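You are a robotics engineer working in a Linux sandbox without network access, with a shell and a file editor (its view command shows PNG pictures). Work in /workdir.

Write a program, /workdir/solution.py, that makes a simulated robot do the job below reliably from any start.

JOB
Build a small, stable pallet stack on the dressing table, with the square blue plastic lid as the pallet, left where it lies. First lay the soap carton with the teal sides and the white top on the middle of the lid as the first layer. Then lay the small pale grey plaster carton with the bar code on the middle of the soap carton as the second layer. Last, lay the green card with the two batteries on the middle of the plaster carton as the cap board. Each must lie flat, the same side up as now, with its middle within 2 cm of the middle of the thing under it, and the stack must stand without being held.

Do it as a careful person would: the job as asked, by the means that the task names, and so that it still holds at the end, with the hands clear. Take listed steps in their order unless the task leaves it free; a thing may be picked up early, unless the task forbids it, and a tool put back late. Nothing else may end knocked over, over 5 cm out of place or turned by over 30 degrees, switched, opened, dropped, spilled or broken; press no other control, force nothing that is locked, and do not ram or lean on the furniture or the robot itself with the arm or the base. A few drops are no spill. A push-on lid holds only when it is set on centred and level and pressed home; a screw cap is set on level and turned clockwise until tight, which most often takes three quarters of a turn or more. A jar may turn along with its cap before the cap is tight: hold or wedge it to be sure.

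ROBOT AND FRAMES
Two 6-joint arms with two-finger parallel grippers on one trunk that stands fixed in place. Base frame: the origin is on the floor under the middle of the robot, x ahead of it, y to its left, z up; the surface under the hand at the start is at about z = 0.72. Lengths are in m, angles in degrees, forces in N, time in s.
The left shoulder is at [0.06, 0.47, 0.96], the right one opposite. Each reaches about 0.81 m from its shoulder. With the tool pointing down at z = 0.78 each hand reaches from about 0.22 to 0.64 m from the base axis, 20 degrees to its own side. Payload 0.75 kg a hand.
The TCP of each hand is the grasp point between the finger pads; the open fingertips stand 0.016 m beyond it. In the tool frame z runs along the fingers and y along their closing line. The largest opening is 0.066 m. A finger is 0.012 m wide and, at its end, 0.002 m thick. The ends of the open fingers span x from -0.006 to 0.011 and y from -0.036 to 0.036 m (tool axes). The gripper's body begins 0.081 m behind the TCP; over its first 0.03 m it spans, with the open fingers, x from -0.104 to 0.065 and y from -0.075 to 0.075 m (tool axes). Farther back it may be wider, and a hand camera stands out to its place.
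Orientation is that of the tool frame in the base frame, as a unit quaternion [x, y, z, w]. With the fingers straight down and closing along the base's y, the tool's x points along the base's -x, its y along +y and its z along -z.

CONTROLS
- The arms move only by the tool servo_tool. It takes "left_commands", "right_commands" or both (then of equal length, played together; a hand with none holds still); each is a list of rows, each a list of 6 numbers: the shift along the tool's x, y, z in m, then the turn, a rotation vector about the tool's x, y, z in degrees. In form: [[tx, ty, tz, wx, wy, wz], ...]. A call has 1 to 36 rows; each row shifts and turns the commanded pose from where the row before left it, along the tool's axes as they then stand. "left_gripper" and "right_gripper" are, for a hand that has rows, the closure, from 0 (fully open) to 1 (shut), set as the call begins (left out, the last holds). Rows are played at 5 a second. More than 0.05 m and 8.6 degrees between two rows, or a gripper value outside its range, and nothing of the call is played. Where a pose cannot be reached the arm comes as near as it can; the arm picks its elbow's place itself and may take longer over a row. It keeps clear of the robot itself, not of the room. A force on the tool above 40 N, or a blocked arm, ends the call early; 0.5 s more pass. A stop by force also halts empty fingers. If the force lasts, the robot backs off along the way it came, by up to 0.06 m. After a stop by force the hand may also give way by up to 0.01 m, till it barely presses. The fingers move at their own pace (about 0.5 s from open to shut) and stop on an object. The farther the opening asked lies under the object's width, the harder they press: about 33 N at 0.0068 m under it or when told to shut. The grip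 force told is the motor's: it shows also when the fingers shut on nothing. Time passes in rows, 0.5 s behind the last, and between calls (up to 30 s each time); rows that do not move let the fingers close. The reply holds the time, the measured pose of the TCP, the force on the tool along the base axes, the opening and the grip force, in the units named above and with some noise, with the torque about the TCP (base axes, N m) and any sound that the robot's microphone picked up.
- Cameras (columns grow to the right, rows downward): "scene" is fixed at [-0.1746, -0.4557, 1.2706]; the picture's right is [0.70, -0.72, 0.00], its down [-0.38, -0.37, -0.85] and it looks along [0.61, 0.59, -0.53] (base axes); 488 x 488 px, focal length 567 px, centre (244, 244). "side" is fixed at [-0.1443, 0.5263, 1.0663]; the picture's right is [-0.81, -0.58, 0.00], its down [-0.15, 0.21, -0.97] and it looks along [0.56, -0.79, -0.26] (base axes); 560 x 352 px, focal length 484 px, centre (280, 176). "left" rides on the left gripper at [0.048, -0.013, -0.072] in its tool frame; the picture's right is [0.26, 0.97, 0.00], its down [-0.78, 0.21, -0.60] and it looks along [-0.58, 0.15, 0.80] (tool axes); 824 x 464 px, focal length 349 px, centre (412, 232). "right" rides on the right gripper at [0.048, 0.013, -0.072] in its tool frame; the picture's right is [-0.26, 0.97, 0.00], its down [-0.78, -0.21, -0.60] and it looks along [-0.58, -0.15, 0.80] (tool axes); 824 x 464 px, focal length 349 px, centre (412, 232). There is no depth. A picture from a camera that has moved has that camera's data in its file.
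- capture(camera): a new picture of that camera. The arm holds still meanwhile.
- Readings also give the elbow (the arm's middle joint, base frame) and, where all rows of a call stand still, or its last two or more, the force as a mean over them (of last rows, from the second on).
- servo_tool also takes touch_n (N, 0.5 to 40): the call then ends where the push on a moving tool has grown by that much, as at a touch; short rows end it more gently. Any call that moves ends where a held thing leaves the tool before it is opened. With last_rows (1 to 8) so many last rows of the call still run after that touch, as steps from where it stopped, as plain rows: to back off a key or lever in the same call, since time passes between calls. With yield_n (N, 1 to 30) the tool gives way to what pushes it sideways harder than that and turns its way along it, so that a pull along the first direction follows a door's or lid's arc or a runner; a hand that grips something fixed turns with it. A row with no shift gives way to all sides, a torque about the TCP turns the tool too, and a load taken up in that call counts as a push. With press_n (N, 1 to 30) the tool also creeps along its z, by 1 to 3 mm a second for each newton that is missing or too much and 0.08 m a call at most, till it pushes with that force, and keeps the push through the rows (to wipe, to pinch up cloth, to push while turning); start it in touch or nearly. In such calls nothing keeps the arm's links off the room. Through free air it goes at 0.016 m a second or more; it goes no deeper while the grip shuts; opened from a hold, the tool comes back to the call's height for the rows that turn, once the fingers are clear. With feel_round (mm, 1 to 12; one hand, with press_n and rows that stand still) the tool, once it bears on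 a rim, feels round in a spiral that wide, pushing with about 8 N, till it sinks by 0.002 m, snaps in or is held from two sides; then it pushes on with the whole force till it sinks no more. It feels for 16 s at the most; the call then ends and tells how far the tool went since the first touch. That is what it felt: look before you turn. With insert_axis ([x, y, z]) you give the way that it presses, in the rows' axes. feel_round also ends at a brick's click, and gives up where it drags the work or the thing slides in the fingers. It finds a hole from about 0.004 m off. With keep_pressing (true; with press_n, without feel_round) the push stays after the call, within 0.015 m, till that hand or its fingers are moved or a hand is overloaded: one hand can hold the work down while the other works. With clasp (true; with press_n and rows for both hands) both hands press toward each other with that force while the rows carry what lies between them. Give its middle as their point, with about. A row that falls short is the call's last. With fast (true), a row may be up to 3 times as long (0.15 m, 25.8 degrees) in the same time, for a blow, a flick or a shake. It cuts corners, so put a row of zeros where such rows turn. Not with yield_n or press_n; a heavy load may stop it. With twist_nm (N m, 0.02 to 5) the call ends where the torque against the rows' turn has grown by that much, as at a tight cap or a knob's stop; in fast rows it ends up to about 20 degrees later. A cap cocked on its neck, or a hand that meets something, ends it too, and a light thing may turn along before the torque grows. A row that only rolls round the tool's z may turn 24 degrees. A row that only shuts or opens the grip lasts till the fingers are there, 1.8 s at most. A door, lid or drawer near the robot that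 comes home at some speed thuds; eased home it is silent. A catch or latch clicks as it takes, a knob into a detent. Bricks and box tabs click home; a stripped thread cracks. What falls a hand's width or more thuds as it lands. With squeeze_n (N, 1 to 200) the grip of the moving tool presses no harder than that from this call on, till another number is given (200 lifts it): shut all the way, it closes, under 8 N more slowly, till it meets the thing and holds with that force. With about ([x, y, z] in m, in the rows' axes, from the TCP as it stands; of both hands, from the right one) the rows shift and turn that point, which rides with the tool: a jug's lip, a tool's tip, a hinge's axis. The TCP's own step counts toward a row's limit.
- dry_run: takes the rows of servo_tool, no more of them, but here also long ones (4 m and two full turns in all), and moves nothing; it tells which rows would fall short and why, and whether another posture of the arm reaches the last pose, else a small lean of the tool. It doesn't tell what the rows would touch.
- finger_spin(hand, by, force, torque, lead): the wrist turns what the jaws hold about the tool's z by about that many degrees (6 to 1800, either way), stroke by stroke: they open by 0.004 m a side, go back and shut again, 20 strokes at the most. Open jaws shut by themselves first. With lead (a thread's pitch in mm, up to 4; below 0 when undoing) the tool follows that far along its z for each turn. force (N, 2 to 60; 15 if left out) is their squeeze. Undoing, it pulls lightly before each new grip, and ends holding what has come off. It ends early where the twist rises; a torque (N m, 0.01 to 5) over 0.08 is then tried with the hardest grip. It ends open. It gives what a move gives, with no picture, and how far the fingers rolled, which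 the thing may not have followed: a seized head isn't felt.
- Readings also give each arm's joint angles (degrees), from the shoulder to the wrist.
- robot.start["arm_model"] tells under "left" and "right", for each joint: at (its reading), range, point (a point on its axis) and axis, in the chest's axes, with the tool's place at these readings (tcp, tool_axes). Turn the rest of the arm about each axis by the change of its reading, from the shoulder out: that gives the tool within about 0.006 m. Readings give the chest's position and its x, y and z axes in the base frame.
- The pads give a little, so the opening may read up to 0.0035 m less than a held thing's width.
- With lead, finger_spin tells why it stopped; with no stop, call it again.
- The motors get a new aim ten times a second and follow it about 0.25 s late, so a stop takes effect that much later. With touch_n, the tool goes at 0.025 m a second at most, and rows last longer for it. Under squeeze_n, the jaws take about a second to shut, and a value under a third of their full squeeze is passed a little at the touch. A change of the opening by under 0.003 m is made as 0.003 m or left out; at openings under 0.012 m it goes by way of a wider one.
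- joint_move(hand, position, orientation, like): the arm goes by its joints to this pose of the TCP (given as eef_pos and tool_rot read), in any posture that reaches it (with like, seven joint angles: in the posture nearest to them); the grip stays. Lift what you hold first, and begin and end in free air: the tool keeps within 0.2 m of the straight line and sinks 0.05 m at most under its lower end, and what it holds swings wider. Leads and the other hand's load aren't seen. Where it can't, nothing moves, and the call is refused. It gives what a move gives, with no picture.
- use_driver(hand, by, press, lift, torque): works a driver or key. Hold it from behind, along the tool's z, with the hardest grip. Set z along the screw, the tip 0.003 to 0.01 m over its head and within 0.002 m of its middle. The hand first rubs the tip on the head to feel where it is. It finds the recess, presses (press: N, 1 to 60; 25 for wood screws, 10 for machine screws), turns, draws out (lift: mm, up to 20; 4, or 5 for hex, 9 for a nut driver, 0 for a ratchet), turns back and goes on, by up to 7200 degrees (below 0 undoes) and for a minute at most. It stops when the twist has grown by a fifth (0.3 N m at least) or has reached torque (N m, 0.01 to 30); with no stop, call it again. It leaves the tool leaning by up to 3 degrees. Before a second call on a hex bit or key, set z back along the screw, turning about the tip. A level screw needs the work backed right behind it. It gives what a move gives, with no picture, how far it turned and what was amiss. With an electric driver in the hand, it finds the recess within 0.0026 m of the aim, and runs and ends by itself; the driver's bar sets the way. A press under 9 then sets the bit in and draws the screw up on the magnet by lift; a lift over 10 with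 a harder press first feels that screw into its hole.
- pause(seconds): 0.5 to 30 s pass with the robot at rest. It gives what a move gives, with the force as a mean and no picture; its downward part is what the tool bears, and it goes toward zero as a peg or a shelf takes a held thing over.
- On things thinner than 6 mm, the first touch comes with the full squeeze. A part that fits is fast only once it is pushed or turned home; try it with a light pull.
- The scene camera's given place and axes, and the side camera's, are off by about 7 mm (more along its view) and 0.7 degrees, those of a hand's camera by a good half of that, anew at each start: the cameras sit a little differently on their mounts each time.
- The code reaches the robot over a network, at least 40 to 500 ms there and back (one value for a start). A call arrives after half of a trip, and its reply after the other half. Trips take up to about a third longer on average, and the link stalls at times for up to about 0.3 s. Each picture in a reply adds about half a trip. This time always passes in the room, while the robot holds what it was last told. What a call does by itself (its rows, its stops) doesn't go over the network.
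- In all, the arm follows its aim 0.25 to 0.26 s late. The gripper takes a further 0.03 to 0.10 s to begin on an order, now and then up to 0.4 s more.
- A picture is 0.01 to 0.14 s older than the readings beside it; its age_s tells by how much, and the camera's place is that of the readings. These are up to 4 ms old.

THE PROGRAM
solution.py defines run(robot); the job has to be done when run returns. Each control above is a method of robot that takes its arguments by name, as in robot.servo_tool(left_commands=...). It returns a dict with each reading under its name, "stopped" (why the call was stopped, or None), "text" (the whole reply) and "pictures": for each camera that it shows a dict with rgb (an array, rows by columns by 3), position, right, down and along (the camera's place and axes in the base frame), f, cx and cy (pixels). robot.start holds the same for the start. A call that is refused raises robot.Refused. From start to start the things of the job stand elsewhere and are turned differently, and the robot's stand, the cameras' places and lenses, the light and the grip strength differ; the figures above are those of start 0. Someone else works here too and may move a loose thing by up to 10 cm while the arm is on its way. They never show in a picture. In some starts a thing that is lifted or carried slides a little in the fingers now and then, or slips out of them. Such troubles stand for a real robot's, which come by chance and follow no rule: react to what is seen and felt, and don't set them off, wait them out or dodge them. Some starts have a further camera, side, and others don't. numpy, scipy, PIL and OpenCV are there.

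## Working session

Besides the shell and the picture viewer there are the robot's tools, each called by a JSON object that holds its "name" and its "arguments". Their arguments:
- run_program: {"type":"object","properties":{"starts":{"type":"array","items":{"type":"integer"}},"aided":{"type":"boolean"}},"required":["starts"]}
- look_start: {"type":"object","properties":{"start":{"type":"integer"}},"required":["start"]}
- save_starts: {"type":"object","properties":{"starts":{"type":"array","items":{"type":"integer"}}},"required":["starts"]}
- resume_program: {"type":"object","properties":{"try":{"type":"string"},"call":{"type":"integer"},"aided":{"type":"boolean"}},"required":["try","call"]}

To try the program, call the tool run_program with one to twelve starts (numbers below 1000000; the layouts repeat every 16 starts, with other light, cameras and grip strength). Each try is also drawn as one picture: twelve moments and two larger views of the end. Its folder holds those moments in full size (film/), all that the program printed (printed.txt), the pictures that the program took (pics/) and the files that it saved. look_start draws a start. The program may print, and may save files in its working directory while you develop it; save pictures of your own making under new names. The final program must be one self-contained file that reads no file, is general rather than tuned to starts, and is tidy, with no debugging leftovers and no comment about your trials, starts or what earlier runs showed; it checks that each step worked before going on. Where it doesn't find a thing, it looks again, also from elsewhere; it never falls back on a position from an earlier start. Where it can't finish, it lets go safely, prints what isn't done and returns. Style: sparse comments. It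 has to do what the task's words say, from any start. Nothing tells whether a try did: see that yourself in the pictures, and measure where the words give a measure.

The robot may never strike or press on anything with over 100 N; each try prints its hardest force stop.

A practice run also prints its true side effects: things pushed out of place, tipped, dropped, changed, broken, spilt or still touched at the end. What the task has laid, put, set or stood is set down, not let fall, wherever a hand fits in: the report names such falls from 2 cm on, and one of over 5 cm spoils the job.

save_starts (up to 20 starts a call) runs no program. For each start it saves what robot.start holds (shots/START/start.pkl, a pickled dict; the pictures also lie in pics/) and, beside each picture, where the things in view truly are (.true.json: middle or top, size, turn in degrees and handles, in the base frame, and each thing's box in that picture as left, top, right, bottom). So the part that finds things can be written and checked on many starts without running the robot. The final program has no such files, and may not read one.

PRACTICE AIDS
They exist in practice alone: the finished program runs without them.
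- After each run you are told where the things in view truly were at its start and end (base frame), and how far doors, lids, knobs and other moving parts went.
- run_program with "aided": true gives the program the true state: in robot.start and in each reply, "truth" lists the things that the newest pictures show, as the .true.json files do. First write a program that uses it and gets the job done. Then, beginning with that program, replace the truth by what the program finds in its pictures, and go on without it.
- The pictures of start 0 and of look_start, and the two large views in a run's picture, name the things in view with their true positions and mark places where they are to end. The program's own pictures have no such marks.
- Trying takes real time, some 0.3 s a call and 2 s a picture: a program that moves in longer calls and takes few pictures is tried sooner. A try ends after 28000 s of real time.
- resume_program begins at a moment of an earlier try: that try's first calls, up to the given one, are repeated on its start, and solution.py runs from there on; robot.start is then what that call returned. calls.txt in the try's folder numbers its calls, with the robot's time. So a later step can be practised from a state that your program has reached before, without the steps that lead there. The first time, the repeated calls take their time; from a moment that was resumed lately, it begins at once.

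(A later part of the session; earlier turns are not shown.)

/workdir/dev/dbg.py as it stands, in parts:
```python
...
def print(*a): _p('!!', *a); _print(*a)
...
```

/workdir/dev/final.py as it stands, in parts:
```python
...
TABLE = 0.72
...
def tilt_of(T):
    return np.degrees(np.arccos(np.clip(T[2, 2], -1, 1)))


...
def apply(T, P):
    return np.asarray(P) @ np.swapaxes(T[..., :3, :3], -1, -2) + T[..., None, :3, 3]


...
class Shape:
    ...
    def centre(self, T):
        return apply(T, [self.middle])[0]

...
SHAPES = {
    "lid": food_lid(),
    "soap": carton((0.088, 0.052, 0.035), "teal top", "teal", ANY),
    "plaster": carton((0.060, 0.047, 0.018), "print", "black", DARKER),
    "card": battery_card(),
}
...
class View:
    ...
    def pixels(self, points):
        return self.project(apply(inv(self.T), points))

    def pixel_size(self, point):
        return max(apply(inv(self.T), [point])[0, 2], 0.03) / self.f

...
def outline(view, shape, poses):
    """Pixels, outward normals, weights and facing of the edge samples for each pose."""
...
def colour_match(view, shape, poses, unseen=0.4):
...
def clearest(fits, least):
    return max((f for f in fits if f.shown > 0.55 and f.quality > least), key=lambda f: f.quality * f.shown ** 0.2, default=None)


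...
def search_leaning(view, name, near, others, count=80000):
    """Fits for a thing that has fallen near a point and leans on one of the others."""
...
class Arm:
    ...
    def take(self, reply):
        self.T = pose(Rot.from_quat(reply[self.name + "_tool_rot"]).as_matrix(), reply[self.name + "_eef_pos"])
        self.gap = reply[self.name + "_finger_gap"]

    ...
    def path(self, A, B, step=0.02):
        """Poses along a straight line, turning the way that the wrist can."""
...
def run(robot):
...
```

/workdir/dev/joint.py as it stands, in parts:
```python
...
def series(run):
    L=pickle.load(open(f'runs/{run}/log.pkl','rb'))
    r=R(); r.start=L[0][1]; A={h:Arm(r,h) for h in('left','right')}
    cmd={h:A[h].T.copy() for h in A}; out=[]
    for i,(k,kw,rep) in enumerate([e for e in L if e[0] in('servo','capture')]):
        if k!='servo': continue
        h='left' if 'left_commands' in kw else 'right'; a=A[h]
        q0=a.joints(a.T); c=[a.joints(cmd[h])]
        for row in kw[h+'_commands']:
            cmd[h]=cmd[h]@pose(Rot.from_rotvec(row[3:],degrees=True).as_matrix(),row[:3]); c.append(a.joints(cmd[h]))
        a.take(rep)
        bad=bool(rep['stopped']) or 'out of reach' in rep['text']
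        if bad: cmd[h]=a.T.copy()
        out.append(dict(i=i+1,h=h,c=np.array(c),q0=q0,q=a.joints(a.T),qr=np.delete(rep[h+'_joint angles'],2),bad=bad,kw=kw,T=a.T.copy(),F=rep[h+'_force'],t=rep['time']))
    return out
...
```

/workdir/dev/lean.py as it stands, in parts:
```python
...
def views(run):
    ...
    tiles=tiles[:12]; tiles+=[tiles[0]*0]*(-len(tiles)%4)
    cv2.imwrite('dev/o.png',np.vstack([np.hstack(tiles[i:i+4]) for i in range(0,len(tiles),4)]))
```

{"name": "run_program", "arguments": {"starts": [124,125,126,127,128,129,130,131,132,133], "aided": true}}

```text
start 124: the program ran to its end; ended at 246 s after 125 calls; force stops 0; side effects: plaster box tipped; picture: runs/013_start124/film.png
truly, at the start (base frame, m): soap box middle [0.39, 0.165, 0.737], turned -90.0 degrees; food box lid middle [0.351, 0.005, 0.724], turned -54.0 degrees; plaster box middle [0.479, 0.165, 0.729], turned -108.0 degrees; battery pack middle [0.438, -0.208, 0.728], turned 0.0 degrees; toner cap middle [0.588, -0.116, 0.844], turned -40.0 degrees; hair dryer middle [0.708, 0.393, 0.754], turned 90.0 degrees; coral lip tint cap middle [0.6, -0.037, 0.804], turned -78.0 degrees; toner bottle middle [0.588, -0.116, 0.79], turned -40.0 degrees; powder brush middle [0.573, 0.133, 0.732], turned -32.0 degrees; sun cream tube middle [0.612, -0.081, 0.779], turned 105.0 degrees; hair dryer switch middle [0.726, 0.34, 0.769], slid to -0.0 (shut 0.0, open 0.014); coral lip tint middle [0.6, -0.037, 0.758], turned -78.0 degrees; eye cream jar lid middle [0.606, -0.163, 0.762], turned -90.0 degrees; serum cap middle [0.657, -0.043, 0.81], turned -160.0 degrees; violet perfume cap middle [0.64, -0.113, 0.788], turned -40.0 degrees; hair brush middle [0.635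, 0.13, 0.732], turned -86.0 degrees
truly, at the end (base frame, m): soap box middle [0.353, 0.005, 0.746], turned -99.0 degrees; food box lid middle [0.352, 0.004, 0.724], turned -54.0 degrees; plaster box middle [0.353, 0.011, 0.773], turned 82.0 degrees; battery pack middle [0.352, 0.007, 0.79], turned 82.0 degrees; lip tint cap middle [0.333, -0.579, 0.803], turned -65.0 degrees; lip tint middle [0.333, -0.579, 0.757], turned -65.0 degrees; cotton pad box middle [0.492, -0.549, 0.775], turned -90.0 degrees; television power button middle [0.531, -0.48, 0.759], slid to -0.0 (shut 0.0, open 0.002); hair oil bottle middle [0.31, -0.629, 0.758], turned -50.0 degrees; plastic basket middle [0.36, -0.667, 0.774], turned -103.0 degrees; cloudy pouch middle [0.6, -0.375, 0.726]; toner cap middle [0.588, -0.116, 0.844], turned -40.0 degrees; face mask box middle [0.381, -0.679, 0.74], turned -103.0 degrees; powder compact lid middle [0.614, -0.237, 0.739], turned to -0.0 degrees (shut 0.0, open 110.0); powder compact middle [0.614, -0.237, 0.729], turned -90.0 degrees; eye cream jar lid middle [0.606, -0.163, 0.762], turned -90.0 degrees
truly, parts that move: hair dryer switch slides from 0 (shut) to 14 (open) mm: -0 at the start, -0 to -0 on the way, -0 at the end; powder compact lid turns from 0 (shut) to 110 (open) degrees: -0 at the start, -0 to -0 on the way, -0 at the end; hair mist bottle button slides from 0 (shut) to 5 (open) mm: -0 at the start, -0 to -0 on the way, -0 at the end; television power button slides from 0 (shut) to 2 (open) mm: -0 at the start, -0 to -0 on the way, -0 at the end
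FORCED DROP plaster at 58 mm
Setback: the plaster slipped out.
Setback: the fingers missed the plaster.
Done: the soap, the plaster and the card are stacked on the lid.
calls 123 real 232s

start 125: the program ran to its end; ended at 283 s after 144 calls; force stops 0; side effects: none; picture: runs/013_start125/film.png
truly, at the start (base frame, m): soap box middle [0.321, 0.136, 0.737], turned -90.0 degrees; food box lid middle [0.369, -0.177, 0.724], turned 146.0 degrees; plaster box middle [0.444, -0.047, 0.729], turned -107.0 degrees; battery pack middle [0.33, -0.405, 0.728], turned 0.0 degrees; toner cap middle [0.538, -0.216, 0.844], turned -40.0 degrees; toner bottle middle [0.538, -0.216, 0.79], turned -40.0 degrees; baby oil cap middle [0.624, -0.267, 0.837], turned -82.0 degrees; coral lip tint cap middle [0.55, -0.137, 0.804], turned -78.0 degrees; eye cream jar lid middle [0.556, -0.263, 0.762], turned -90.0 degrees; violet perfume cap middle [0.59, -0.213, 0.788], turned -40.0 degrees; sun cream tube middle [0.562, -0.181, 0.779], turned 105.0 degrees; powder brush middle [0.523, 0.033, 0.732], turned -32.0 degrees; serum cap middle [0.607, -0.143, 0.81], turned -160.0 degrees; eye cream jar middle [0.556, -0.263, 0.745], turned -90.0 degrees; baby oil bottle middle [0.624, -0.267, 0.785], turned -82.0 degrees; powder compact lid middle [0.563, -0.337, 0.739], turned to -0.0 degrees (shut 0.0, open 110.0)
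truly, at the end (base frame, m): soap box middle [0.369, -0.175, 0.746], turned -79.0 degrees; food box lid middle [0.369, -0.177, 0.724], turned 145.0 degrees; plaster box middle [0.37, -0.177, 0.773], turned -79.0 degrees; battery pack middle [0.372, -0.185, 0.79], turned 100.0 degrees; toner cap middle [0.538, -0.216, 0.844], turned -40.0 degrees; toner bottle middle [0.538, -0.216, 0.79], turned -40.0 degrees; eye cream jar lid middle [0.556, -0.263, 0.762], turned -90.0 degrees; powder compact lid middle [0.563, -0.337, 0.739], turned to -0.0 degrees (shut 0.0, open 110.0); television power button middle [0.481, -0.58, 0.759], slid to -0.0 (shut 0.0, open 0.002); eye cream jar middle [0.556, -0.263, 0.745], turned -90.0 degrees; powder compact middle [0.564, -0.337, 0.729], turned -90.0 degrees; baby oil cap middle [0.624, -0.267, 0.837], turned -82.0 degrees; cloudy pouch middle [0.55, -0.475, 0.726]; sun cream tube middle [0.562, -0.181, 0.779], turned 105.0 degrees; violet perfume cap middle [0.59, -0.213, 0.788], turned -40.0 degrees; coral lip tint cap middle [0.55, -0.137, 0.804], turned -78.0 degrees
truly, parts that move: powder compact lid turns from 0 (shut) to 110 (open) degrees: -0 at the start, -0 to -0 on the way, -0 at the end; television power button slides from 0 (shut) to 2 (open) mm: -0 at the start, -0 to -0 on the way, -0 at the end
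Setback: the card is not where it was.
FORCED DROP card at 45 mm
Setback: the card slipped out.
Done: the soap, the plaster and the card are stacked on the lid.
calls 142 real 265s

start 126: the program ran to its end; ended at 220 s after 108 calls; force stops 0; side effects: none; picture: runs/013_start126/film.png
truly, at the start (base frame, m): soap box middle [0.427, 0.21, 0.737], turned -90.0 degrees; food box lid middle [0.41, -0.027, 0.724], turned -75.0 degrees; plaster box middle [0.438, 0.094, 0.729], turned -107.0 degrees; battery pack middle [0.375, -0.377, 0.728], turned 0.0 degrees; toner cap middle [0.588, -0.166, 0.844], turned -40.0 degrees; coral lip tint cap middle [0.6, -0.087, 0.804], turned -78.0 degrees; toner bottle middle [0.588, -0.166, 0.79], turned -40.0 degrees; sun cream tube middle [0.612, -0.131, 0.779], turned 105.0 degrees; coral lip tint middle [0.6, -0.087, 0.758], turned -78.0 degrees; powder brush middle [0.573, 0.083, 0.732], turned -32.0 degrees; serum cap middle [0.657, -0.093, 0.81], turned -160.0 degrees; violet perfume cap middle [0.64, -0.163, 0.788], turned -40.0 degrees; eye cream jar lid middle [0.606, -0.213, 0.762], turned -90.0 degrees; sun cream tube cap middle [0.612, -0.131, 0.733], turned 105.0 degrees; baby oil cap middle [0.674, -0.217, 0.837], turned -82.0 degrees; eye cream jar middle [0.606, -0.213, 0.745], turned -90.0 degrees
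truly, at the end (base frame, m): soap box middle [0.411, -0.027, 0.746], turned -31.0 degrees; food box lid middle [0.41, -0.027, 0.724], turned -75.0 degrees; plaster box middle [0.412, -0.024, 0.773], turned -62.0 degrees; battery pack middle [0.415, -0.029, 0.79], turned 118.0 degrees; lip tint cap middle [0.333, -0.629, 0.803], turned -65.0 degrees; lip tint middle [0.333, -0.629, 0.757], turned -65.0 degrees; television power button middle [0.531, -0.53, 0.759], slid to -0.0 (shut 0.0, open 0.002); toner cap middle [0.588, -0.166, 0.844], turned -40.0 degrees; cotton pad box middle [0.493, -0.599, 0.775], turned -90.0 degrees; cloudy pouch middle [0.6, -0.425, 0.726]; toner bottle middle [0.588, -0.166, 0.79], turned -40.0 degrees; eye cream jar lid middle [0.606, -0.213, 0.762], turned -90.0 degrees; powder compact lid middle [0.614, -0.287, 0.739], turned to -0.0 degrees (shut 0.0, open 110.0); powder compact middle [0.614, -0.287, 0.729], turned -90.0 degrees; eye cream jar middle [0.606, -0.213, 0.745], turned -90.0 degrees; emery board middle [0.632, -0.339, 0.725], turned 0.0 degrees
truly, parts that move: powder compact lid turns from 0 (shut) to 110 (open) degrees: -0 at the start, -0 to -0 on the way, -0 at the end; top chest drawer slides from 0 (shut) to 328 (open) mm: 0 at the start, 0 to 0 on the way, 0 at the end; hair dryer switch slides from 0 (shut) to 14 (open) mm: -0 at the start, -0 to -0 on the way, -0 at the end; middle chest drawer slides from 0 (shut) to 328 (open) mm: 0 at the start, 0 to 0 on the way, 0 at the end; hair mist bottle button slides from 0 (shut) to 5 (open) mm: -0 at the start, -0 to -0 on the way, -0 at the end; television power button slides from 0 (shut) to 2 (open) mm: -0 at the start, -0 to -0 on the way, -0 at the end
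FORCED DROP card at 33 mm
Setback: the card slipped out.
Done: the soap, the plaster and the card are stacked on the lid.
calls 106 real 203s

start 127: the program ran to its end; ended at 219 s after 97 calls; force stops 0; side effects: none; picture: runs/013_start127/film.png
truly, at the start (base frame, m): soap box middle [0.322, 0.045, 0.737], turned -90.0 degrees; food box lid middle [0.343, -0.088, 0.724], turned 113.0 degrees; plaster box middle [0.44, 0.108, 0.729], turned -70.0 degrees; battery pack middle [0.383, -0.39, 0.728], turned 0.0 degrees; toner cap middle [0.588, -0.166, 0.844], turned -40.0 degrees; powder brush middle [0.573, 0.083, 0.732], turned -32.0 degrees; toner bottle middle [0.588, -0.166, 0.79], turned -40.0 degrees; coral lip tint cap middle [0.6, -0.087, 0.804], turned -78.0 degrees; eye cream jar lid middle [0.606, -0.213, 0.762], turned -90.0 degrees; sun cream tube middle [0.612, -0.131, 0.779], turned 105.0 degrees; eye cream jar middle [0.606, -0.213, 0.745], turned -90.0 degrees; violet perfume cap middle [0.64, -0.163, 0.788], turned -40.0 degrees; coral lip tint middle [0.6, -0.087, 0.758], turned -78.0 degrees; hair brush middle [0.635, 0.08, 0.732], turned -86.0 degrees; baby oil cap middle [0.674, -0.217, 0.837], turned -82.0 degrees; sun cream tube cap middle [0.612, -0.131, 0.733], turned 105.0 degrees
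truly, at the end (base frame, m): soap box middle [0.346, -0.085, 0.746], turned -112.0 degrees; food box lid middle [0.343, -0.087, 0.724], turned 113.0 degrees; plaster box middle [0.348, -0.082, 0.773], turned -83.0 degrees; battery pack middle [0.355, -0.171, 0.753], turned 97.0 degrees; lip tint cap middle [0.333, -0.629, 0.803], turned -65.0 degrees; lip tint middle [0.333, -0.629, 0.757], turned -65.0 degrees; television power button middle [0.531, -0.53, 0.759], slid to -0.0 (shut 0.0, open 0.002); cotton pad box middle [0.492, -0.599, 0.775], turned -90.0 degrees; toner cap middle [0.588, -0.166, 0.844], turned -40.0 degrees; hair oil bottle middle [0.31, -0.679, 0.758], turned -50.0 degrees; cloudy pouch middle [0.6, -0.425, 0.726]; toner bottle middle [0.588, -0.166, 0.79], turned -40.0 degrees; eye cream jar lid middle [0.606, -0.213, 0.762], turned -90.0 degrees; powder compact lid middle [0.614, -0.287, 0.739], turned to -0.0 degrees (shut 0.0, open 110.0); powder compact middle [0.614, -0.287, 0.729], turned -90.0 degrees; eye cream jar middle [0.606, -0.213, 0.745], turned -90.0 degrees
truly, parts that move: powder compact lid turns from 0 (shut) to 110 (open) degrees: -0 at the start, -0 to -0 on the way, -0 at the end; top chest drawer slides from 0 (shut) to 328 (open) mm: 0 at the start, 0 to 0 on the way, 0 at the end; hair dryer switch slides from 0 (shut) to 14 (open) mm: -0 at the start, -0 to -0 on the way, -0 at the end; television power button slides from 0 (shut) to 2 (open) mm: -0 at the start, -0 to -0 on the way, -0 at the end
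Setback: the card slipped out.
FORCED DROP card at 57 mm
Setback: the card slipped out.
Not done, because neither hand can get at the card. Not known to be in place: card.
calls 95 real 193s

start 128: the program ran to its end; ended at 673 s after 218 calls; force stops 3, the hardest at 40 N; side effects: none; picture: runs/013_start128/film.png
truly, at the start (base frame, m): soap box middle [0.361, 0.122, 0.737], turned -90.0 degrees; food box lid middle [0.444, -0.152, 0.724], turned -86.0 degrees; plaster box middle [0.5, -0.03, 0.729], turned 104.0 degrees; battery pack middle [0.321, -0.213, 0.728], turned 0.0 degrees; toner cap middle [0.588, -0.166, 0.844], turned -40.0 degrees; toner bottle middle [0.588, -0.166, 0.79], turned -40.0 degrees; coral lip tint cap middle [0.6, -0.087, 0.804], turned -78.0 degrees; eye cream jar lid middle [0.606, -0.213, 0.762], turned -90.0 degrees; sun cream tube middle [0.612, -0.131, 0.779], turned 105.0 degrees; baby oil cap middle [0.674, -0.217, 0.837], turned -82.0 degrees; violet perfume cap middle [0.64, -0.163, 0.788], turned -40.0 degrees; eye cream jar middle [0.606, -0.213, 0.745], turned -90.0 degrees; coral lip tint middle [0.6, -0.087, 0.758], turned -78.0 degrees; powder compact lid middle [0.614, -0.287, 0.739], turned to -0.0 degrees (shut 0.0, open 110.0); serum cap middle [0.657, -0.093, 0.81], turned -160.0 degrees; sun cream tube cap middle [0.612, -0.131, 0.733], turned 105.0 degrees
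truly, at the end (base frame, m): soap box middle [0.445, -0.147, 0.746], turned -131.0 degrees; food box lid middle [0.445, -0.151, 0.724], turned -86.0 degrees; plaster box middle [0.442, -0.148, 0.773], turned 50.0 degrees; battery pack middle [0.376, -0.114, 0.733], turned 58.0 degrees; lip tint cap middle [0.333, -0.629, 0.803], turned -65.0 degrees; television power button middle [0.531, -0.53, 0.759], slid to -0.0 (shut 0.0, open 0.002); cotton pad box middle [0.492, -0.599, 0.775], turned -90.0 degrees; toner cap middle [0.588, -0.166, 0.844], turned -40.0 degrees; cloudy pouch middle [0.6, -0.425, 0.726]; powder compact lid middle [0.614, -0.287, 0.739], turned to -0.0 degrees (shut 0.0, open 110.0); toner bottle middle [0.588, -0.166, 0.79], turned -40.0 degrees; eye cream jar lid middle [0.606, -0.213, 0.762], turned -90.0 degrees; powder compact middle [0.614, -0.287, 0.729], turned -90.0 degrees; face wash tube middle [0.312, -0.72, 0.782], turned 140.0 degrees; eye cream jar middle [0.606, -0.213, 0.745], turned -90.0 degrees; emery board middle [0.632, -0.339, 0.725], turned 0.0 degrees
truly, parts that move: powder compact lid turns from 0 (shut) to 110 (open) degrees: -0 at the start, -0 to -0 on the way, -0 at the end; television power button slides from 0 (shut) to 2 (open) mm: -0 at the start, -0 to -0 on the way, -0 at the end; top chest drawer slides from 0 (shut) to 328 (open) mm: 0 at the start, 0 to 0 on the way, 0 at the end; middle chest drawer slides from 0 (shut) to 328 (open) mm: 0 at the start, 0 to 0 on the way, 0 at the end
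FORCED DROP card at 47 mm
Setback: the card slipped out.
Setback: the card has moved.
Setback: the arm was stopped.
Setback: the arm was stopped.
Setback: the arm was stopped.
Setback: the arm was stopped.
Setback: the arm was stopped.
Setback: the arm was stopped.
Setback: the arm was stopped.
Setback: the arm was stopped.
Setback: the arm was stopped.
Setback: the arm was stopped.
Setback: the card has moved.
Setback: the card is not where it was.
Setback: the card has moved.
Setback: the arm was stopped.
Setback: the arm was stopped.
Setback: the card has moved.
Setback: the arm was stopped.
Setback: the card is not where it was.
Setback: the card is not where it was.
Setback: the card is not where it was.
Not done, because neither hand can get at the card. Not known to be in place: card.
calls 216 real 539s

start 129: the program ran to its end; ended at 295 s after 122 calls; force stops 0; side effects: none; picture: runs/013_start129/film.png
truly, at the start (base frame, m): soap box middle [0.409, 0.123, 0.737], turned -90.0 degrees; food box lid middle [0.387, -0.037, 0.724], turned -104.0 degrees; plaster box middle [0.537, 0.081, 0.729], turned 25.0 degrees; battery pack middle [0.411, -0.294, 0.728], turned 0.0 degrees; powder brush middle [0.623, 0.083, 0.732], turned -32.0 degrees; toner cap middle [0.638, -0.166, 0.844], turned -40.0 degrees; top chest drawer middle [0.512, 0.139, 0.588], slid to 0.0 (shut 0.0, open 0.328); hair dryer middle [0.758, 0.343, 0.754], turned 90.0 degrees; hair brush middle [0.685, 0.08, 0.732], turned -86.0 degrees; coral lip tint cap middle [0.65, -0.087, 0.804], turned -78.0 degrees; toner bottle middle [0.638, -0.166, 0.79], turned -40.0 degrees; coral lip tint middle [0.65, -0.087, 0.758], turned -78.0 degrees; hair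 dryer switch middle [0.776, 0.29, 0.769], slid to -0.0 (shut 0.0, open 0.014); sun cream tube middle [0.662, -0.131, 0.779], turned 105.0 degrees; eye cream jar lid middle [0.656, -0.213, 0.762], turned -90.0 degrees; violet perfume cap middle [0.69, -0.163, 0.788], turned -40.0 degrees
truly, at the end (base frame, m): soap box middle [0.386, -0.036, 0.746], turned -60.0 degrees; food box lid middle [0.386, -0.038, 0.724], turned -104.0 degrees; plaster box middle [0.387, -0.035, 0.773], turned -120.0 degrees; battery pack middle [0.384, -0.041, 0.79], turned 60.0 degrees; lip tint middle [0.383, -0.629, 0.757], turned -65.0 degrees; cotton pad box middle [0.542, -0.599, 0.775], turned -90.0 degrees; toner cap middle [0.638, -0.166, 0.844], turned -40.0 degrees; plastic basket middle [0.41, -0.717, 0.774], turned -103.0 degrees; cloudy pouch middle [0.65, -0.425, 0.726]; toner bottle middle [0.638, -0.166, 0.79], turned -40.0 degrees; eye cream jar lid middle [0.656, -0.213, 0.762], turned -90.0 degrees; powder compact lid middle [0.664, -0.287, 0.739], turned to -0.0 degrees (shut 0.0, open 110.0); powder compact middle [0.664, -0.287, 0.729], turned -90.0 degrees
truly, parts that move: top chest drawer slides from 0 (shut) to 328 (open) mm: 0 at the start, 0 to 0 on the way, 0 at the end; hair dryer switch slides from 0 (shut) to 14 (open) mm: -0 at the start, -0 to -0 on the way, -0 at the end; television power button slides from 0 (shut) to 2 (open) mm: -0 at the start, -0 to -0 on the way, -0 at the end; middle chest drawer slides from 0 (shut) to 328 (open) mm: 0 at the start, 0 to 0 on the way, 0 at the end; powder compact lid turns from 0 (shut) to 110 (open) degrees: -0 at the start, -0 to -0 on the way, -0 at the end
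FORCED DROP plaster at 60 mm
Setback: the plaster slipped out.
Setback: the hand did not get there.
Done: the soap, the plaster and the card are stacked on the lid.
calls 120 real 256s

start 130: the program ran to its end; ended at 487 s after 177 calls; force stops 0; side effects: none; picture: runs/013_start130/film.png
truly, at the start (base frame, m): soap box middle [0.433, 0.11, 0.737], turned -90.0 degrees; food box lid middle [0.327, -0.167, 0.724], turned 74.0 degrees; plaster box middle [0.433, -0.019, 0.729], turned -83.0 degrees; battery pack middle [0.484, -0.315, 0.728], turned 0.0 degrees; toner cap middle [0.588, -0.216, 0.844], turned -40.0 degrees; coral lip tint cap middle [0.6, -0.137, 0.804], turned -78.0 degrees; toner bottle middle [0.588, -0.216, 0.79], turned -40.0 degrees; sun cream tube middle [0.612, -0.181, 0.779], turned 105.0 degrees; coral lip tint middle [0.6, -0.137, 0.758], turned -78.0 degrees; eye cream jar lid middle [0.606, -0.263, 0.762], turned -90.0 degrees; violet perfume cap middle [0.64, -0.213, 0.788], turned -40.0 degrees; serum cap middle [0.657, -0.143, 0.81], turned -160.0 degrees; sun cream tube cap middle [0.612, -0.181, 0.733], turned 105.0 degrees; eye cream jar middle [0.606, -0.263, 0.745], turned -90.0 degrees; baby oil cap middle [0.674, -0.267, 0.837], turned -82.0 degrees; violet perfume middle [0.64, -0.213, 0.759], turned -40.0 degrees
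truly, at the end (base frame, m): soap box middle [0.331, -0.167, 0.746], turned -62.0 degrees; food box lid middle [0.327, -0.166, 0.724], turned 74.0 degrees; plaster box middle [0.33, -0.162, 0.773], turned -62.0 degrees; battery pack middle [0.335, -0.168, 0.79], turned 149.0 degrees; toner cap middle [0.588, -0.216, 0.844], turned -40.0 degrees; lip tint cap middle [0.333, -0.679, 0.803], turned -65.0 degrees; toner bottle middle [0.588, -0.216, 0.79], turned -40.0 degrees; eye cream jar lid middle [0.606, -0.263, 0.762], turned -90.0 degrees; television power button middle [0.531, -0.58, 0.759], slid to -0.0 (shut 0.0, open 0.002); powder compact lid middle [0.613, -0.337, 0.739], turned to -0.0 degrees (shut 0.0, open 110.0); eye cream jar middle [0.606, -0.263, 0.745], turned -90.0 degrees; powder compact middle [0.614, -0.337, 0.729], turned -90.0 degrees; coral lip tint cap middle [0.6, -0.137, 0.804], turned -78.0 degrees; sun cream tube middle [0.612, -0.181, 0.779], turned 105.0 degrees; baby oil cap middle [0.674, -0.267, 0.837], turned -82.0 degrees; cotton pad box middle [0.492, -0.649, 0.775], turned -90.0 degrees
truly, parts that move: powder compact lid turns from 0 (shut) to 110 (open) degrees: -0 at the start, -0 to -0 on the way, -0 at the end; top chest drawer slides from 0 (shut) to 328 (open) mm: 0 at the start, 0 to 0 on the way, 0 at the end; hair dryer switch slides from 0 (shut) to 14 (open) mm: -0 at the start, -0 to -0 on the way, -0 at the end; middle chest drawer slides from 0 (shut) to 328 (open) mm: 0 at the start, 0 to 0 on the way, 0 at the end; television power button slides from 0 (shut) to 2 (open) mm: -0 at the start, -0 to -0 on the way, -0 at the end
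Setback: the card slipped out.
FORCED DROP card at 56 mm
Setback: the card slipped out.
Setback: the card has moved.
Setback: the card has moved.
Done: the soap, the plaster and the card are stacked on the lid.
calls 175 real 400s

start 131: the program ran to its end; ended at 350 s after 173 calls; force stops 0; side effects: plaster box tipped; picture: runs/013_start131/film.png
truly, at the start (base frame, m): soap box middle [0.308, 0.164, 0.737], turned -90.0 degrees; food box lid middle [0.415, -0.173, 0.724], turned 53.0 degrees; plaster box middle [0.463, 0.052, 0.729], turned 150.0 degrees; battery pack middle [0.347, -0.344, 0.728], turned 0.0 degrees; powder brush middle [0.573, 0.083, 0.732], turned -32.0 degrees; toner cap middle [0.588, -0.166, 0.844], turned -40.0 degrees; hair brush middle [0.635, 0.08, 0.732], turned -86.0 degrees; coral lip tint cap middle [0.6, -0.087, 0.804], turned -78.0 degrees; coral lip tint middle [0.6, -0.087, 0.758], turned -78.0 degrees; toner bottle middle [0.588, -0.166, 0.79], turned -40.0 degrees; serum cap middle [0.657, -0.093, 0.81], turned -160.0 degrees; hair dryer middle [0.708, 0.343, 0.754], turned 90.0 degrees; sun cream tube middle [0.612, -0.131, 0.779], turned 105.0 degrees; serum bottle middle [0.657, -0.093, 0.772], turned -160.0 degrees; eye cream jar lid middle [0.606, -0.213, 0.762], turned -90.0 degrees; violet perfume cap middle [0.64, -0.163, 0.788], turned -40.0 degrees
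truly, at the end (base frame, m): soap box middle [0.416, -0.17, 0.746], turned -172.0 degrees; food box lid middle [0.415, -0.174, 0.724], turned 53.0 degrees; plaster box middle [0.417, -0.17, 0.773], turned -173.0 degrees; battery pack middle [0.412, -0.174, 0.79], turned 7.0 degrees; television power button middle [0.531, -0.53, 0.759], slid to -0.0 (shut 0.0, open 0.002); cotton pad box middle [0.493, -0.599, 0.775], turned -90.0 degrees; toner cap middle [0.588, -0.166, 0.844], turned -40.0 degrees; cloudy pouch middle [0.6, -0.425, 0.726]; toner bottle middle [0.588, -0.166, 0.79], turned -40.0 degrees; powder compact lid middle [0.614, -0.287, 0.739], turned to -0.0 degrees (shut 0.0, open 110.0); eye cream jar lid middle [0.606, -0.213, 0.762], turned -90.0 degrees; powder compact middle [0.614, -0.287, 0.729], turned -90.0 degrees; face wash tube middle [0.312, -0.72, 0.782], turned 140.0 degrees; eye cream jar middle [0.606, -0.213, 0.745], turned -90.0 degrees; emery board middle [0.632, -0.339, 0.725], turned 0.0 degrees; plastic basket middle [0.36, -0.717, 0.774], turned -103.0 degrees
truly, parts that move: powder compact lid turns from 0 (shut) to 110 (open) degrees: -0 at the start, -0 to -0 on the way, -0 at the end; top chest drawer slides from 0 (shut) to 328 (open) mm: 0 at the start, 0 to 0 on the way, 0 at the end; television power button slides from 0 (shut) to 2 (open) mm: -0 at the start, -0 to -0 on the way, -0 at the end
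Setback: the place has moved.
FORCED DROP plaster at 34 mm
Setback: the plaster slipped out.
Done: the soap, the plaster and the card are stacked on the lid.
calls 171 real 319s

start 132: the program ran to its end; ended at 291 s after 105 calls; force stops 0; side effects: none; picture: runs/013_start132/film.png
truly, at the start (base frame, m): soap box middle [0.327, 0.247, 0.737], turned -90.0 degrees; food box lid middle [0.376, -0.063, 0.724], turned -90.0 degrees; plaster box middle [0.464, 0.052, 0.729], turned -50.0 degrees; battery pack middle [0.446, -0.158, 0.728], turned 0.0 degrees; toner cap middle [0.588, -0.116, 0.844], turned -40.0 degrees; toner bottle middle [0.588, -0.116, 0.79], turned -40.0 degrees; powder brush middle [0.573, 0.133, 0.732], turned -32.0 degrees; coral lip tint cap middle [0.6, -0.037, 0.804], turned -78.0 degrees; sun cream tube middle [0.612, -0.081, 0.779], turned 105.0 degrees; eye cream jar lid middle [0.606, -0.163, 0.762], turned -90.0 degrees; violet perfume cap middle [0.64, -0.113, 0.788], turned -40.0 degrees; coral lip tint middle [0.6, -0.037, 0.758], turned -78.0 degrees; baby oil cap middle [0.674, -0.167, 0.837], turned -82.0 degrees; serum cap middle [0.657, -0.043, 0.81], turned -160.0 degrees; eye cream jar middle [0.606, -0.163, 0.745], turned -90.0 degrees; hair brush middle [0.635, 0.13, 0.732], turned -86.0 degrees
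truly, at the end (base frame, m): soap box middle [0.374, -0.063, 0.746], turned 136.0 degrees; food box lid middle [0.376, -0.064, 0.724], turned -90.0 degrees; plaster box middle [0.37, -0.062, 0.773], turned -44.0 degrees; battery pack middle [0.457, -0.169, 0.728], turned 128.0 degrees; lip tint cap middle [0.333, -0.579, 0.803], turned -65.0 degrees; lip tint middle [0.333, -0.579, 0.757], turned -65.0 degrees; cotton pad box middle [0.492, -0.549, 0.775], turned -90.0 degrees; hair oil bottle middle [0.31, -0.629, 0.758], turned -50.0 degrees; face wash tube middle [0.312, -0.67, 0.782], turned 140.0 degrees; plastic basket middle [0.36, -0.667, 0.774], turned -103.0 degrees; cloudy pouch middle [0.6, -0.375, 0.726]; day cream tube middle [0.306, -0.703, 0.78], turned 161.0 degrees; toner cap middle [0.588, -0.116, 0.844], turned -40.0 degrees; face mask box middle [0.381, -0.679, 0.74], turned -103.0 degrees; powder compact lid middle [0.614, -0.237, 0.739], turned to -0.0 degrees (shut 0.0, open 110.0); powder compact middle [0.614, -0.237, 0.729], turned -90.0 degrees
truly, parts that move: powder compact lid turns from 0 (shut) to 110 (open) degrees: -0 at the start, -0 to -0 on the way, -0 at the end; face mist bottle button slides from 0 (shut) to 5 (open) mm: -0 at the start, -0 to -0 on the way, -0 at the end
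FORCED DROP card at 31 mm
Setback: the card slipped out.
Setback: the card has moved.
Setback: the card has moved.
Not done, because neither hand can get at the card. Not known to be in place: card.
calls 103 real 246s

start 133: the program ran to its end; ended at 434 s after 182 calls; force stops 0; side effects: battery pack was dropped, not set down; picture: runs/013_start133/film.png
truly, at the start (base frame, m): soap box middle [0.302, 0.117, 0.737], turned -90.0 degrees; food box lid middle [0.333, -0.126, 0.724], turned -145.0 degrees; plaster box middle [0.441, 0.047, 0.729], turned 95.0 degrees; battery pack middle [0.381, -0.271, 0.728], turned 0.0 degrees; toner cap middle [0.588, -0.216, 0.844], turned -40.0 degrees; toner bottle middle [0.588, -0.216, 0.79], turned -40.0 degrees; coral lip tint cap middle [0.6, -0.137, 0.804], turned -78.0 degrees; sun cream tube middle [0.612, -0.181, 0.779], turned 105.0 degrees; eye cream jar lid middle [0.606, -0.263, 0.762], turned -90.0 degrees; violet perfume cap middle [0.64, -0.213, 0.788], turned -40.0 degrees; coral lip tint middle [0.6, -0.137, 0.758], turned -78.0 degrees; serum cap middle [0.657, -0.143, 0.81], turned -160.0 degrees; eye cream jar middle [0.606, -0.263, 0.745], turned -90.0 degrees; baby oil cap middle [0.674, -0.267, 0.837], turned -82.0 degrees; sun cream tube cap middle [0.612, -0.181, 0.733], turned 105.0 degrees; powder brush middle [0.573, 0.033, 0.732], turned -32.0 degrees
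truly, at the end (base frame, m): soap box middle [0.333, -0.128, 0.746], turned 170.0 degrees; food box lid middle [0.333, -0.125, 0.724], turned -145.0 degrees; plaster box middle [0.332, -0.127, 0.773], turned -10.0 degrees; battery pack middle [0.356, -0.06, 0.736], turned -10.0 degrees; toner cap middle [0.588, -0.216, 0.844], turned -40.0 degrees; toner bottle middle [0.588, -0.216, 0.79], turned -40.0 degrees; television power button middle [0.531, -0.58, 0.759], slid to -0.0 (shut 0.0, open 0.002); eye cream jar lid middle [0.606, -0.263, 0.762], turned -90.0 degrees; lip tint middle [0.333, -0.679, 0.757], turned -65.0 degrees; powder compact lid middle [0.613, -0.337, 0.739], turned to -0.0 degrees (shut 0.0, open 110.0); cotton pad box middle [0.492, -0.649, 0.775], turned -90.0 degrees; eye cream jar middle [0.606, -0.263, 0.745], turned -90.0 degrees; powder compact middle [0.614, -0.337, 0.729], turned -90.0 degrees; cloudy pouch middle [0.6, -0.475, 0.726]; baby oil cap middle [0.674, -0.267, 0.837], turned -82.0 degrees; sun cream tube middle [0.612, -0.181, 0.779], turned 105.0 degrees
truly, parts that move: top chest drawer slides from 0 (shut) to 328 (open) mm: 0 at the start, 0 to 0 on the way, 0 at the end; powder compact lid turns from 0 (shut) to 110 (open) degrees: -0 at the start, -0 to -0 on the way, -0 at the end; television power button slides from 0 (shut) to 2 (open) mm: -0 at the start, -0 to -0 on the way, -0 at the end; hair dryer switch slides from 0 (shut) to 14 (open) mm: -0 at the start, -0 to -0 on the way, -0 at the end
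Setback: the soap is not where it was.
Setback: the soap slipped out.
Setback: the soap slipped out.
FORCED DROP card at 42 mm
Setback: the card slipped out.
Setback: the card is not where it was.
Setback: the card has moved.
Setback: the card has moved.
Setback: the card is not where it was.
Not done, because neither hand can get at the card. Not known to be in place: card.
calls 180 real 372s
```

```bash
cd /workdir; cat > dev/after.py <<'EOF'
import sys,pickle,re
sys.path.insert(0,'dev')
from final import *
import lean
rows=[]
for a in sys.argv[1:]:
    run,name,*calls=a.split(':'); calls=list(map(int,calls[0].split(','))) if calls else None
    if calls is None:
        txt=open(f'runs/{run}/notes.txt').read().split('FORCED DROP')[1]
        calls=[int(m) for m in re.findall(r'^ ?(\d+) [a-z]',txt,re.M)]; calls=[calls[int(i)] for i in np.linspace(0,min(len(calls)-1,12),6)]
    tiles=[]
    for st,v,pic in lean.views(run):
        if st[1] not in calls or name not in st[7]: continue
        tr=np.array(st[7][name]['centre'])-st[7]['lid']['centre']+SHAPES['lid'].centre(st[6]['lid'])
        im=np.ascontiguousarray(pic['rgb'][...,::-1]).copy(); uv,n,w,fc=(x[0] for x in outline(v,SHAPES[name],st[6][name][None]))
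        c=np.clip(v.pixels([tr])[0],60,np.array(im.shape[1::-1])-60); h=min(0.085/v.pixel_size(tr),250); s=120/h
        im=cv2.warpAffine(im,np.array([[s,0,120-s*c[0]],[0,s,120-s*c[1]]]),(240,240))
        for p in uv[fc]: cv2.circle(im,tuple(np.int32(np.clip((p-c)*s+120,-999,999))),1,{True:(255,0,255),False:(0,0,255),None:(0,255,255)}[st[5].get(name)],-1)
        cv2.putText(im,'%s %d %s'%(run[-3:],st[1],st[2]),(5,16),0,0.5,(0,255,255),1); tiles.append(im)
    rows.append(np.hstack((tiles+[tiles[0]*0]*6)[:6]))
cv2.imwrite('dev/o.png',np.vstack(rows))
EOF
python3 dev/after.py 013_start124:plaster 013_start131:plaster 013_start127:card 013_start128:card 013_start132:card 013_start133:card
```

```text
(no output)
```

View /workdir/dev/o.png

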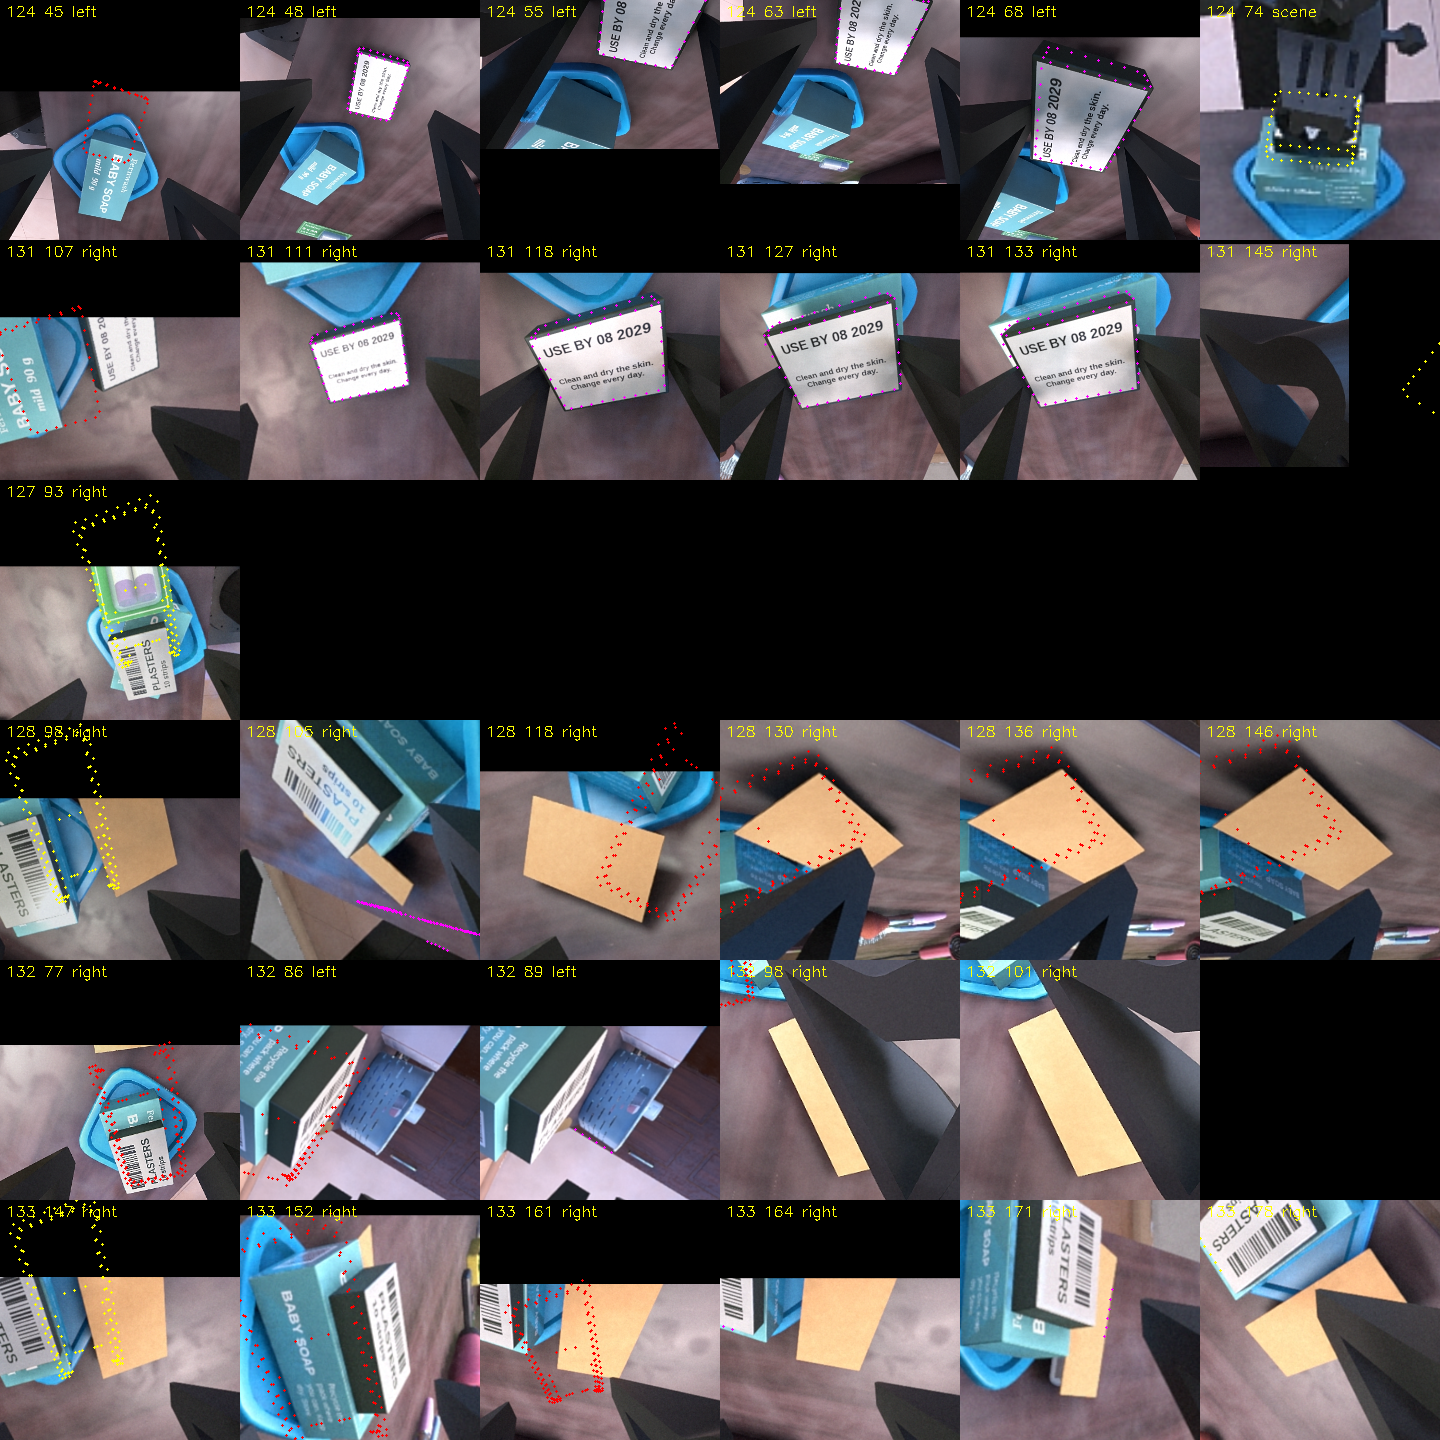

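```bash
cd /workdir; for s in 128 132 133 130 127; do echo == $s; grep -A400 'FORCED DROP' runs/013_start$s/notes.txt | grep -B1 -E 'find card .* True|STOP' | cut -c1-150 | grep -v '^--' | head -8 | sed 's/|.*|/|/'; done; python3 - <<'EOF'
import pickle,glob,sys
sys.path.insert(0,'dev')
from final import *
for f in sorted(glob.glob('runs/0*/notes.txt')):
    if 'held thing left' not in open(f).read(): continue
    L=pickle.load(open(f.replace('notes.txt','log.pkl'),'rb'))
    for i,e in enumerate(L):
        if e[0]=='servo' and e[2]['stopped'] and 'held thing left' in e[2]['stopped']:
            h='left' if 'left_commands' in e[1] else 'right'; st=[s for s in L[:i] if s[0]=='state'][-1]
            p=np.array(e[2][h+'_eef_pos']); name=min(st[6],key=lambda k:norm(st[6][k][:3,3]-p)+(k=='lid'))
            print(f[5:-10], st[3], 'from lid %.0f mm, height %.0f'%(1e3*norm(p[:2]-st[6]['lid'][:2,3]),1e3*(p[2]-TABLE)))
    del L
EOF
```

```text
== 128
153 pick8          ri |x0.14/0.6 -26-62 32
     find card right True [408. -99. 752.] tilt 52
171 pick8          ri |x0.15/0.7 116-94 23
     find card right True [ 414. -145.  774.] tilt 63
PICK card -> plaster right [180. -20.  -7.] cost 4.4 0.7s
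   STOP pick5.trav stopped in row 29 (right hand): the force on the tool passed its limit at 40 N (the readings are from after th
PICK card -> plaster right [180. -10.  -7.] cost 5.2 0.7s
   STOP pick5.trav stopped in row 19 (right hand): the force on the tool passed its limit at 40 N (the readings are from after th
== 132
 86 pick8          le |x0.08/0.7 -107140 42
     find card left True [ 361. -111.  776.] tilt 73
 98 pick8          ri |x0.21/0.8 -93 51 50
     find card right True [322. -96. 762.] tilt 59
== 133
161 pick8          ri |x0.08/0.6  36-21 17
     find card right True [ 354. -159.  772.] tilt 67
168 pick8          ri |x0.18/1.0   1-104 41
     find card right True [381. -92. 764.] tilt 45
== 130
126 pick8          le |x0.23/1.0 -67 95  7
     find card left True [ 331. -211.  761.] tilt 32
== 127
 93 reco           ri |-0.37/0.4  -6 38 18
     find card right True [361. -93. 779.] tilt 80Traceback (most recent call last):
  File "<stdin>", line 8, in <module>
KeyError: 0
```

```bash
cd /workdir; python3 - <<'EOF'
import pickle,glob,sys
sys.path.insert(0,'dev')
from final import *
for f in sorted(glob.glob('runs/0*/notes.txt')):
    if 'held thing left' not in open(f).read(): continue
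    L=pickle.load(open(f.replace('notes.txt','log.pkl'),'rb'))
    if not isinstance(L[0],tuple): continue
    for i,e in enumerate(L):
        if e[0]=='servo' and e[2]['stopped'] and 'held thing left' in e[2]['stopped']:
            h='left' if 'left_commands' in e[1] else 'right'; st=[s for s in L[:i] if s[0]=='state'][-1]
            p=np.array(e[2][h+'_eef_pos'])
            print(f[5:-10], st[3], 'from lid %.0f mm, height %.0f'%(1e3*norm(p[:2]-st[6]['lid'][:2,3]),1e3*(p[2]-TABLE)))
    del L
EOF
cat > dev/leanq.py <<'EOF'
import sys,re
sys.path.insert(0,'dev')
from final import *
import lean
np.set_printoptions(precision=0,suppress=True)
for a in sys.argv[1:]:
    run,name,lo,hi=a.split(':'); out=[]
    for st,v,pic in lean.views(run):
        if not int(lo)<=st[1]<=int(hi): continue
        if not out: near=st[6][name][:3,3]
        others=[(k,T) for k,T in st[6].items() if k!=name]
        f=clearest(search_leaning(v,name,near,others),0)
        tr=np.array(st[7][name]['centre'])-st[7]['lid']['centre']+SHAPES['lid'].centre(st[6]['lid'])
        if f:
            Q=apply(inv(v.T)@f.T,[SHAPES[name].middle])[0]; facing=-(inv(v.T)@f.T)[:3,2]@Q/norm(Q)
            out.append('%d%s q%.2f c%.2f f%.2f t%.0f e%.0f'%(st[1],st[2][0],f.quality,colour_match(v,SHAPES[name],f.T[None],0.05)[0],facing,tilt_of(f.T),1e3*norm(SHAPES[name].centre(f.T)-tr)))
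        else: out.append('-')
    print(run,name,' | '.join(out))
EOF
python3 dev/leanq.py 013_start128:card:98:172 013_start132:card:77:101 013_start133:card:147:178 013_start130:card:115:150 013_start127:card:93:95 011_start121:plaster:110:140
```

```text
007_start5 put_13 from lid 140 mm, height 205
007_start7 put_3 from lid 89 mm, height 105
010_start104 put_3 from lid 117 mm, height 57
010_start104 put_3 from lid 120 mm, height 74
011_start112 put_3 from lid 88 mm, height 97
011_start117 put_3 from lid 74 mm, height 85
012_start121 put_3 from lid 89 mm, height 89
013_start127 put_3 from lid 170 mm, height 38
013_start130 put_3 from lid 139 mm, height 43
013_start133 put_3 from lid 121 mm, height 61
013_start133 put_13 from lid 79 mm, height 58
013_start128 card 98r q1.33 c1.00 f-0.08 t68 e117 | 99s q1.33 c1.00 f-0.06 t42 e76 | 105r q1.33 c1.00 f-0.37 t52 e30 | 108r q1.33 c1.00 f-0.37 t52 e30 | 118r q1.33 c1.00 f-0.40 t71 e50 | 124r q1.33 c1.00 f-0.08 t30 e100 | 127r q1.33 c1.00 f-0.65 t66 e78 | 130r q0.93 c1.00 f-0.21 t72 e124 | 133r q0.88 c1.00 f-0.06 t29 e108 | 136r q1.13 c1.00 f-0.29 t35 e135 | 139r q1.03 c1.00 f-0.33 t37 e135 | 142r q1.33 c1.00 f-0.31 t36 e136 | 146r q1.33 c1.00 f-0.28 t36 e136 | 149r q1.33 c1.00 f-0.12 t25 e120 | 153r q1.33 c1.00 f-0.35 t55 e113 | 156r q1.33 c1.00 f-0.39 t58 e98 | 162l q1.24 c1.00 f-0.22 t73 e128 | 165l q1.33 c1.00 f-0.18 t68 e135 | 171r q1.21 c1.00 f-0.06 t66 e66
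013_start132 card 77r q1.33 c1.00 f-0.22 t64 e181 | 86l q1.33 c1.00 f-0.59 t51 e146 | 89l q1.33 c1.00 f-0.59 t51 e146 | 98r q1.33 c1.00 f-0.07 t59 e171 | 101r q1.33 c1.00 f-0.07 t59 e171
013_start133 card 147r q1.33 c1.00 f-0.04 t68 e101 | 152r q1.31 c1.00 f-0.14 t28 e56 | 155r q1.26 c1.00 f-0.08 t26 e62 | 161r q1.33 c1.00 f-0.32 t69 e80 | 164r q1.08 c1.00 f-0.21 t64 e122 | 168r q1.33 c1.00 f-0.13 t56 e61 | 171r q1.33 c1.00 f-0.13 t56 e61 | 175r q0.67 c1.00 f-0.34 t75 e111 | 178r q0.67 c1.00 f-0.27 t70 e106
013_start130 card 117r q1.33 c1.00 f-0.37 t79 e117 | 126l q1.29 c1.00 f-0.15 t41 e36 | 129l q1.19 c1.00 f-0.12 t39 e37 | 139r q1.33 c1.00 f-0.52 t73 e72 | 142r q1.33 c1.00 f-0.16 t70 e90 | 148r q1.18 c0.91 f0.51 t41 e2 | 150r q0.60 c1.00 f-0.08 t68 e64
013_start127 card 93r q1.09 c1.00 f-0.22 t80 e86
011_start121 plaster 110r q0.57 c0.87 f0.47 t46 e10 | 111s q0.68 c0.53 f0.14 t49 e5 | 114s q0.68 c0.53 f0.14 t49 e5 | - | 122r q0.24 c0.78 f0.71 t44 e111 | - | 129r q0.43 c0.97 f0.97 t18 e135 | - | 138r q0.73 c0.74 f0.45 t50 e2
```

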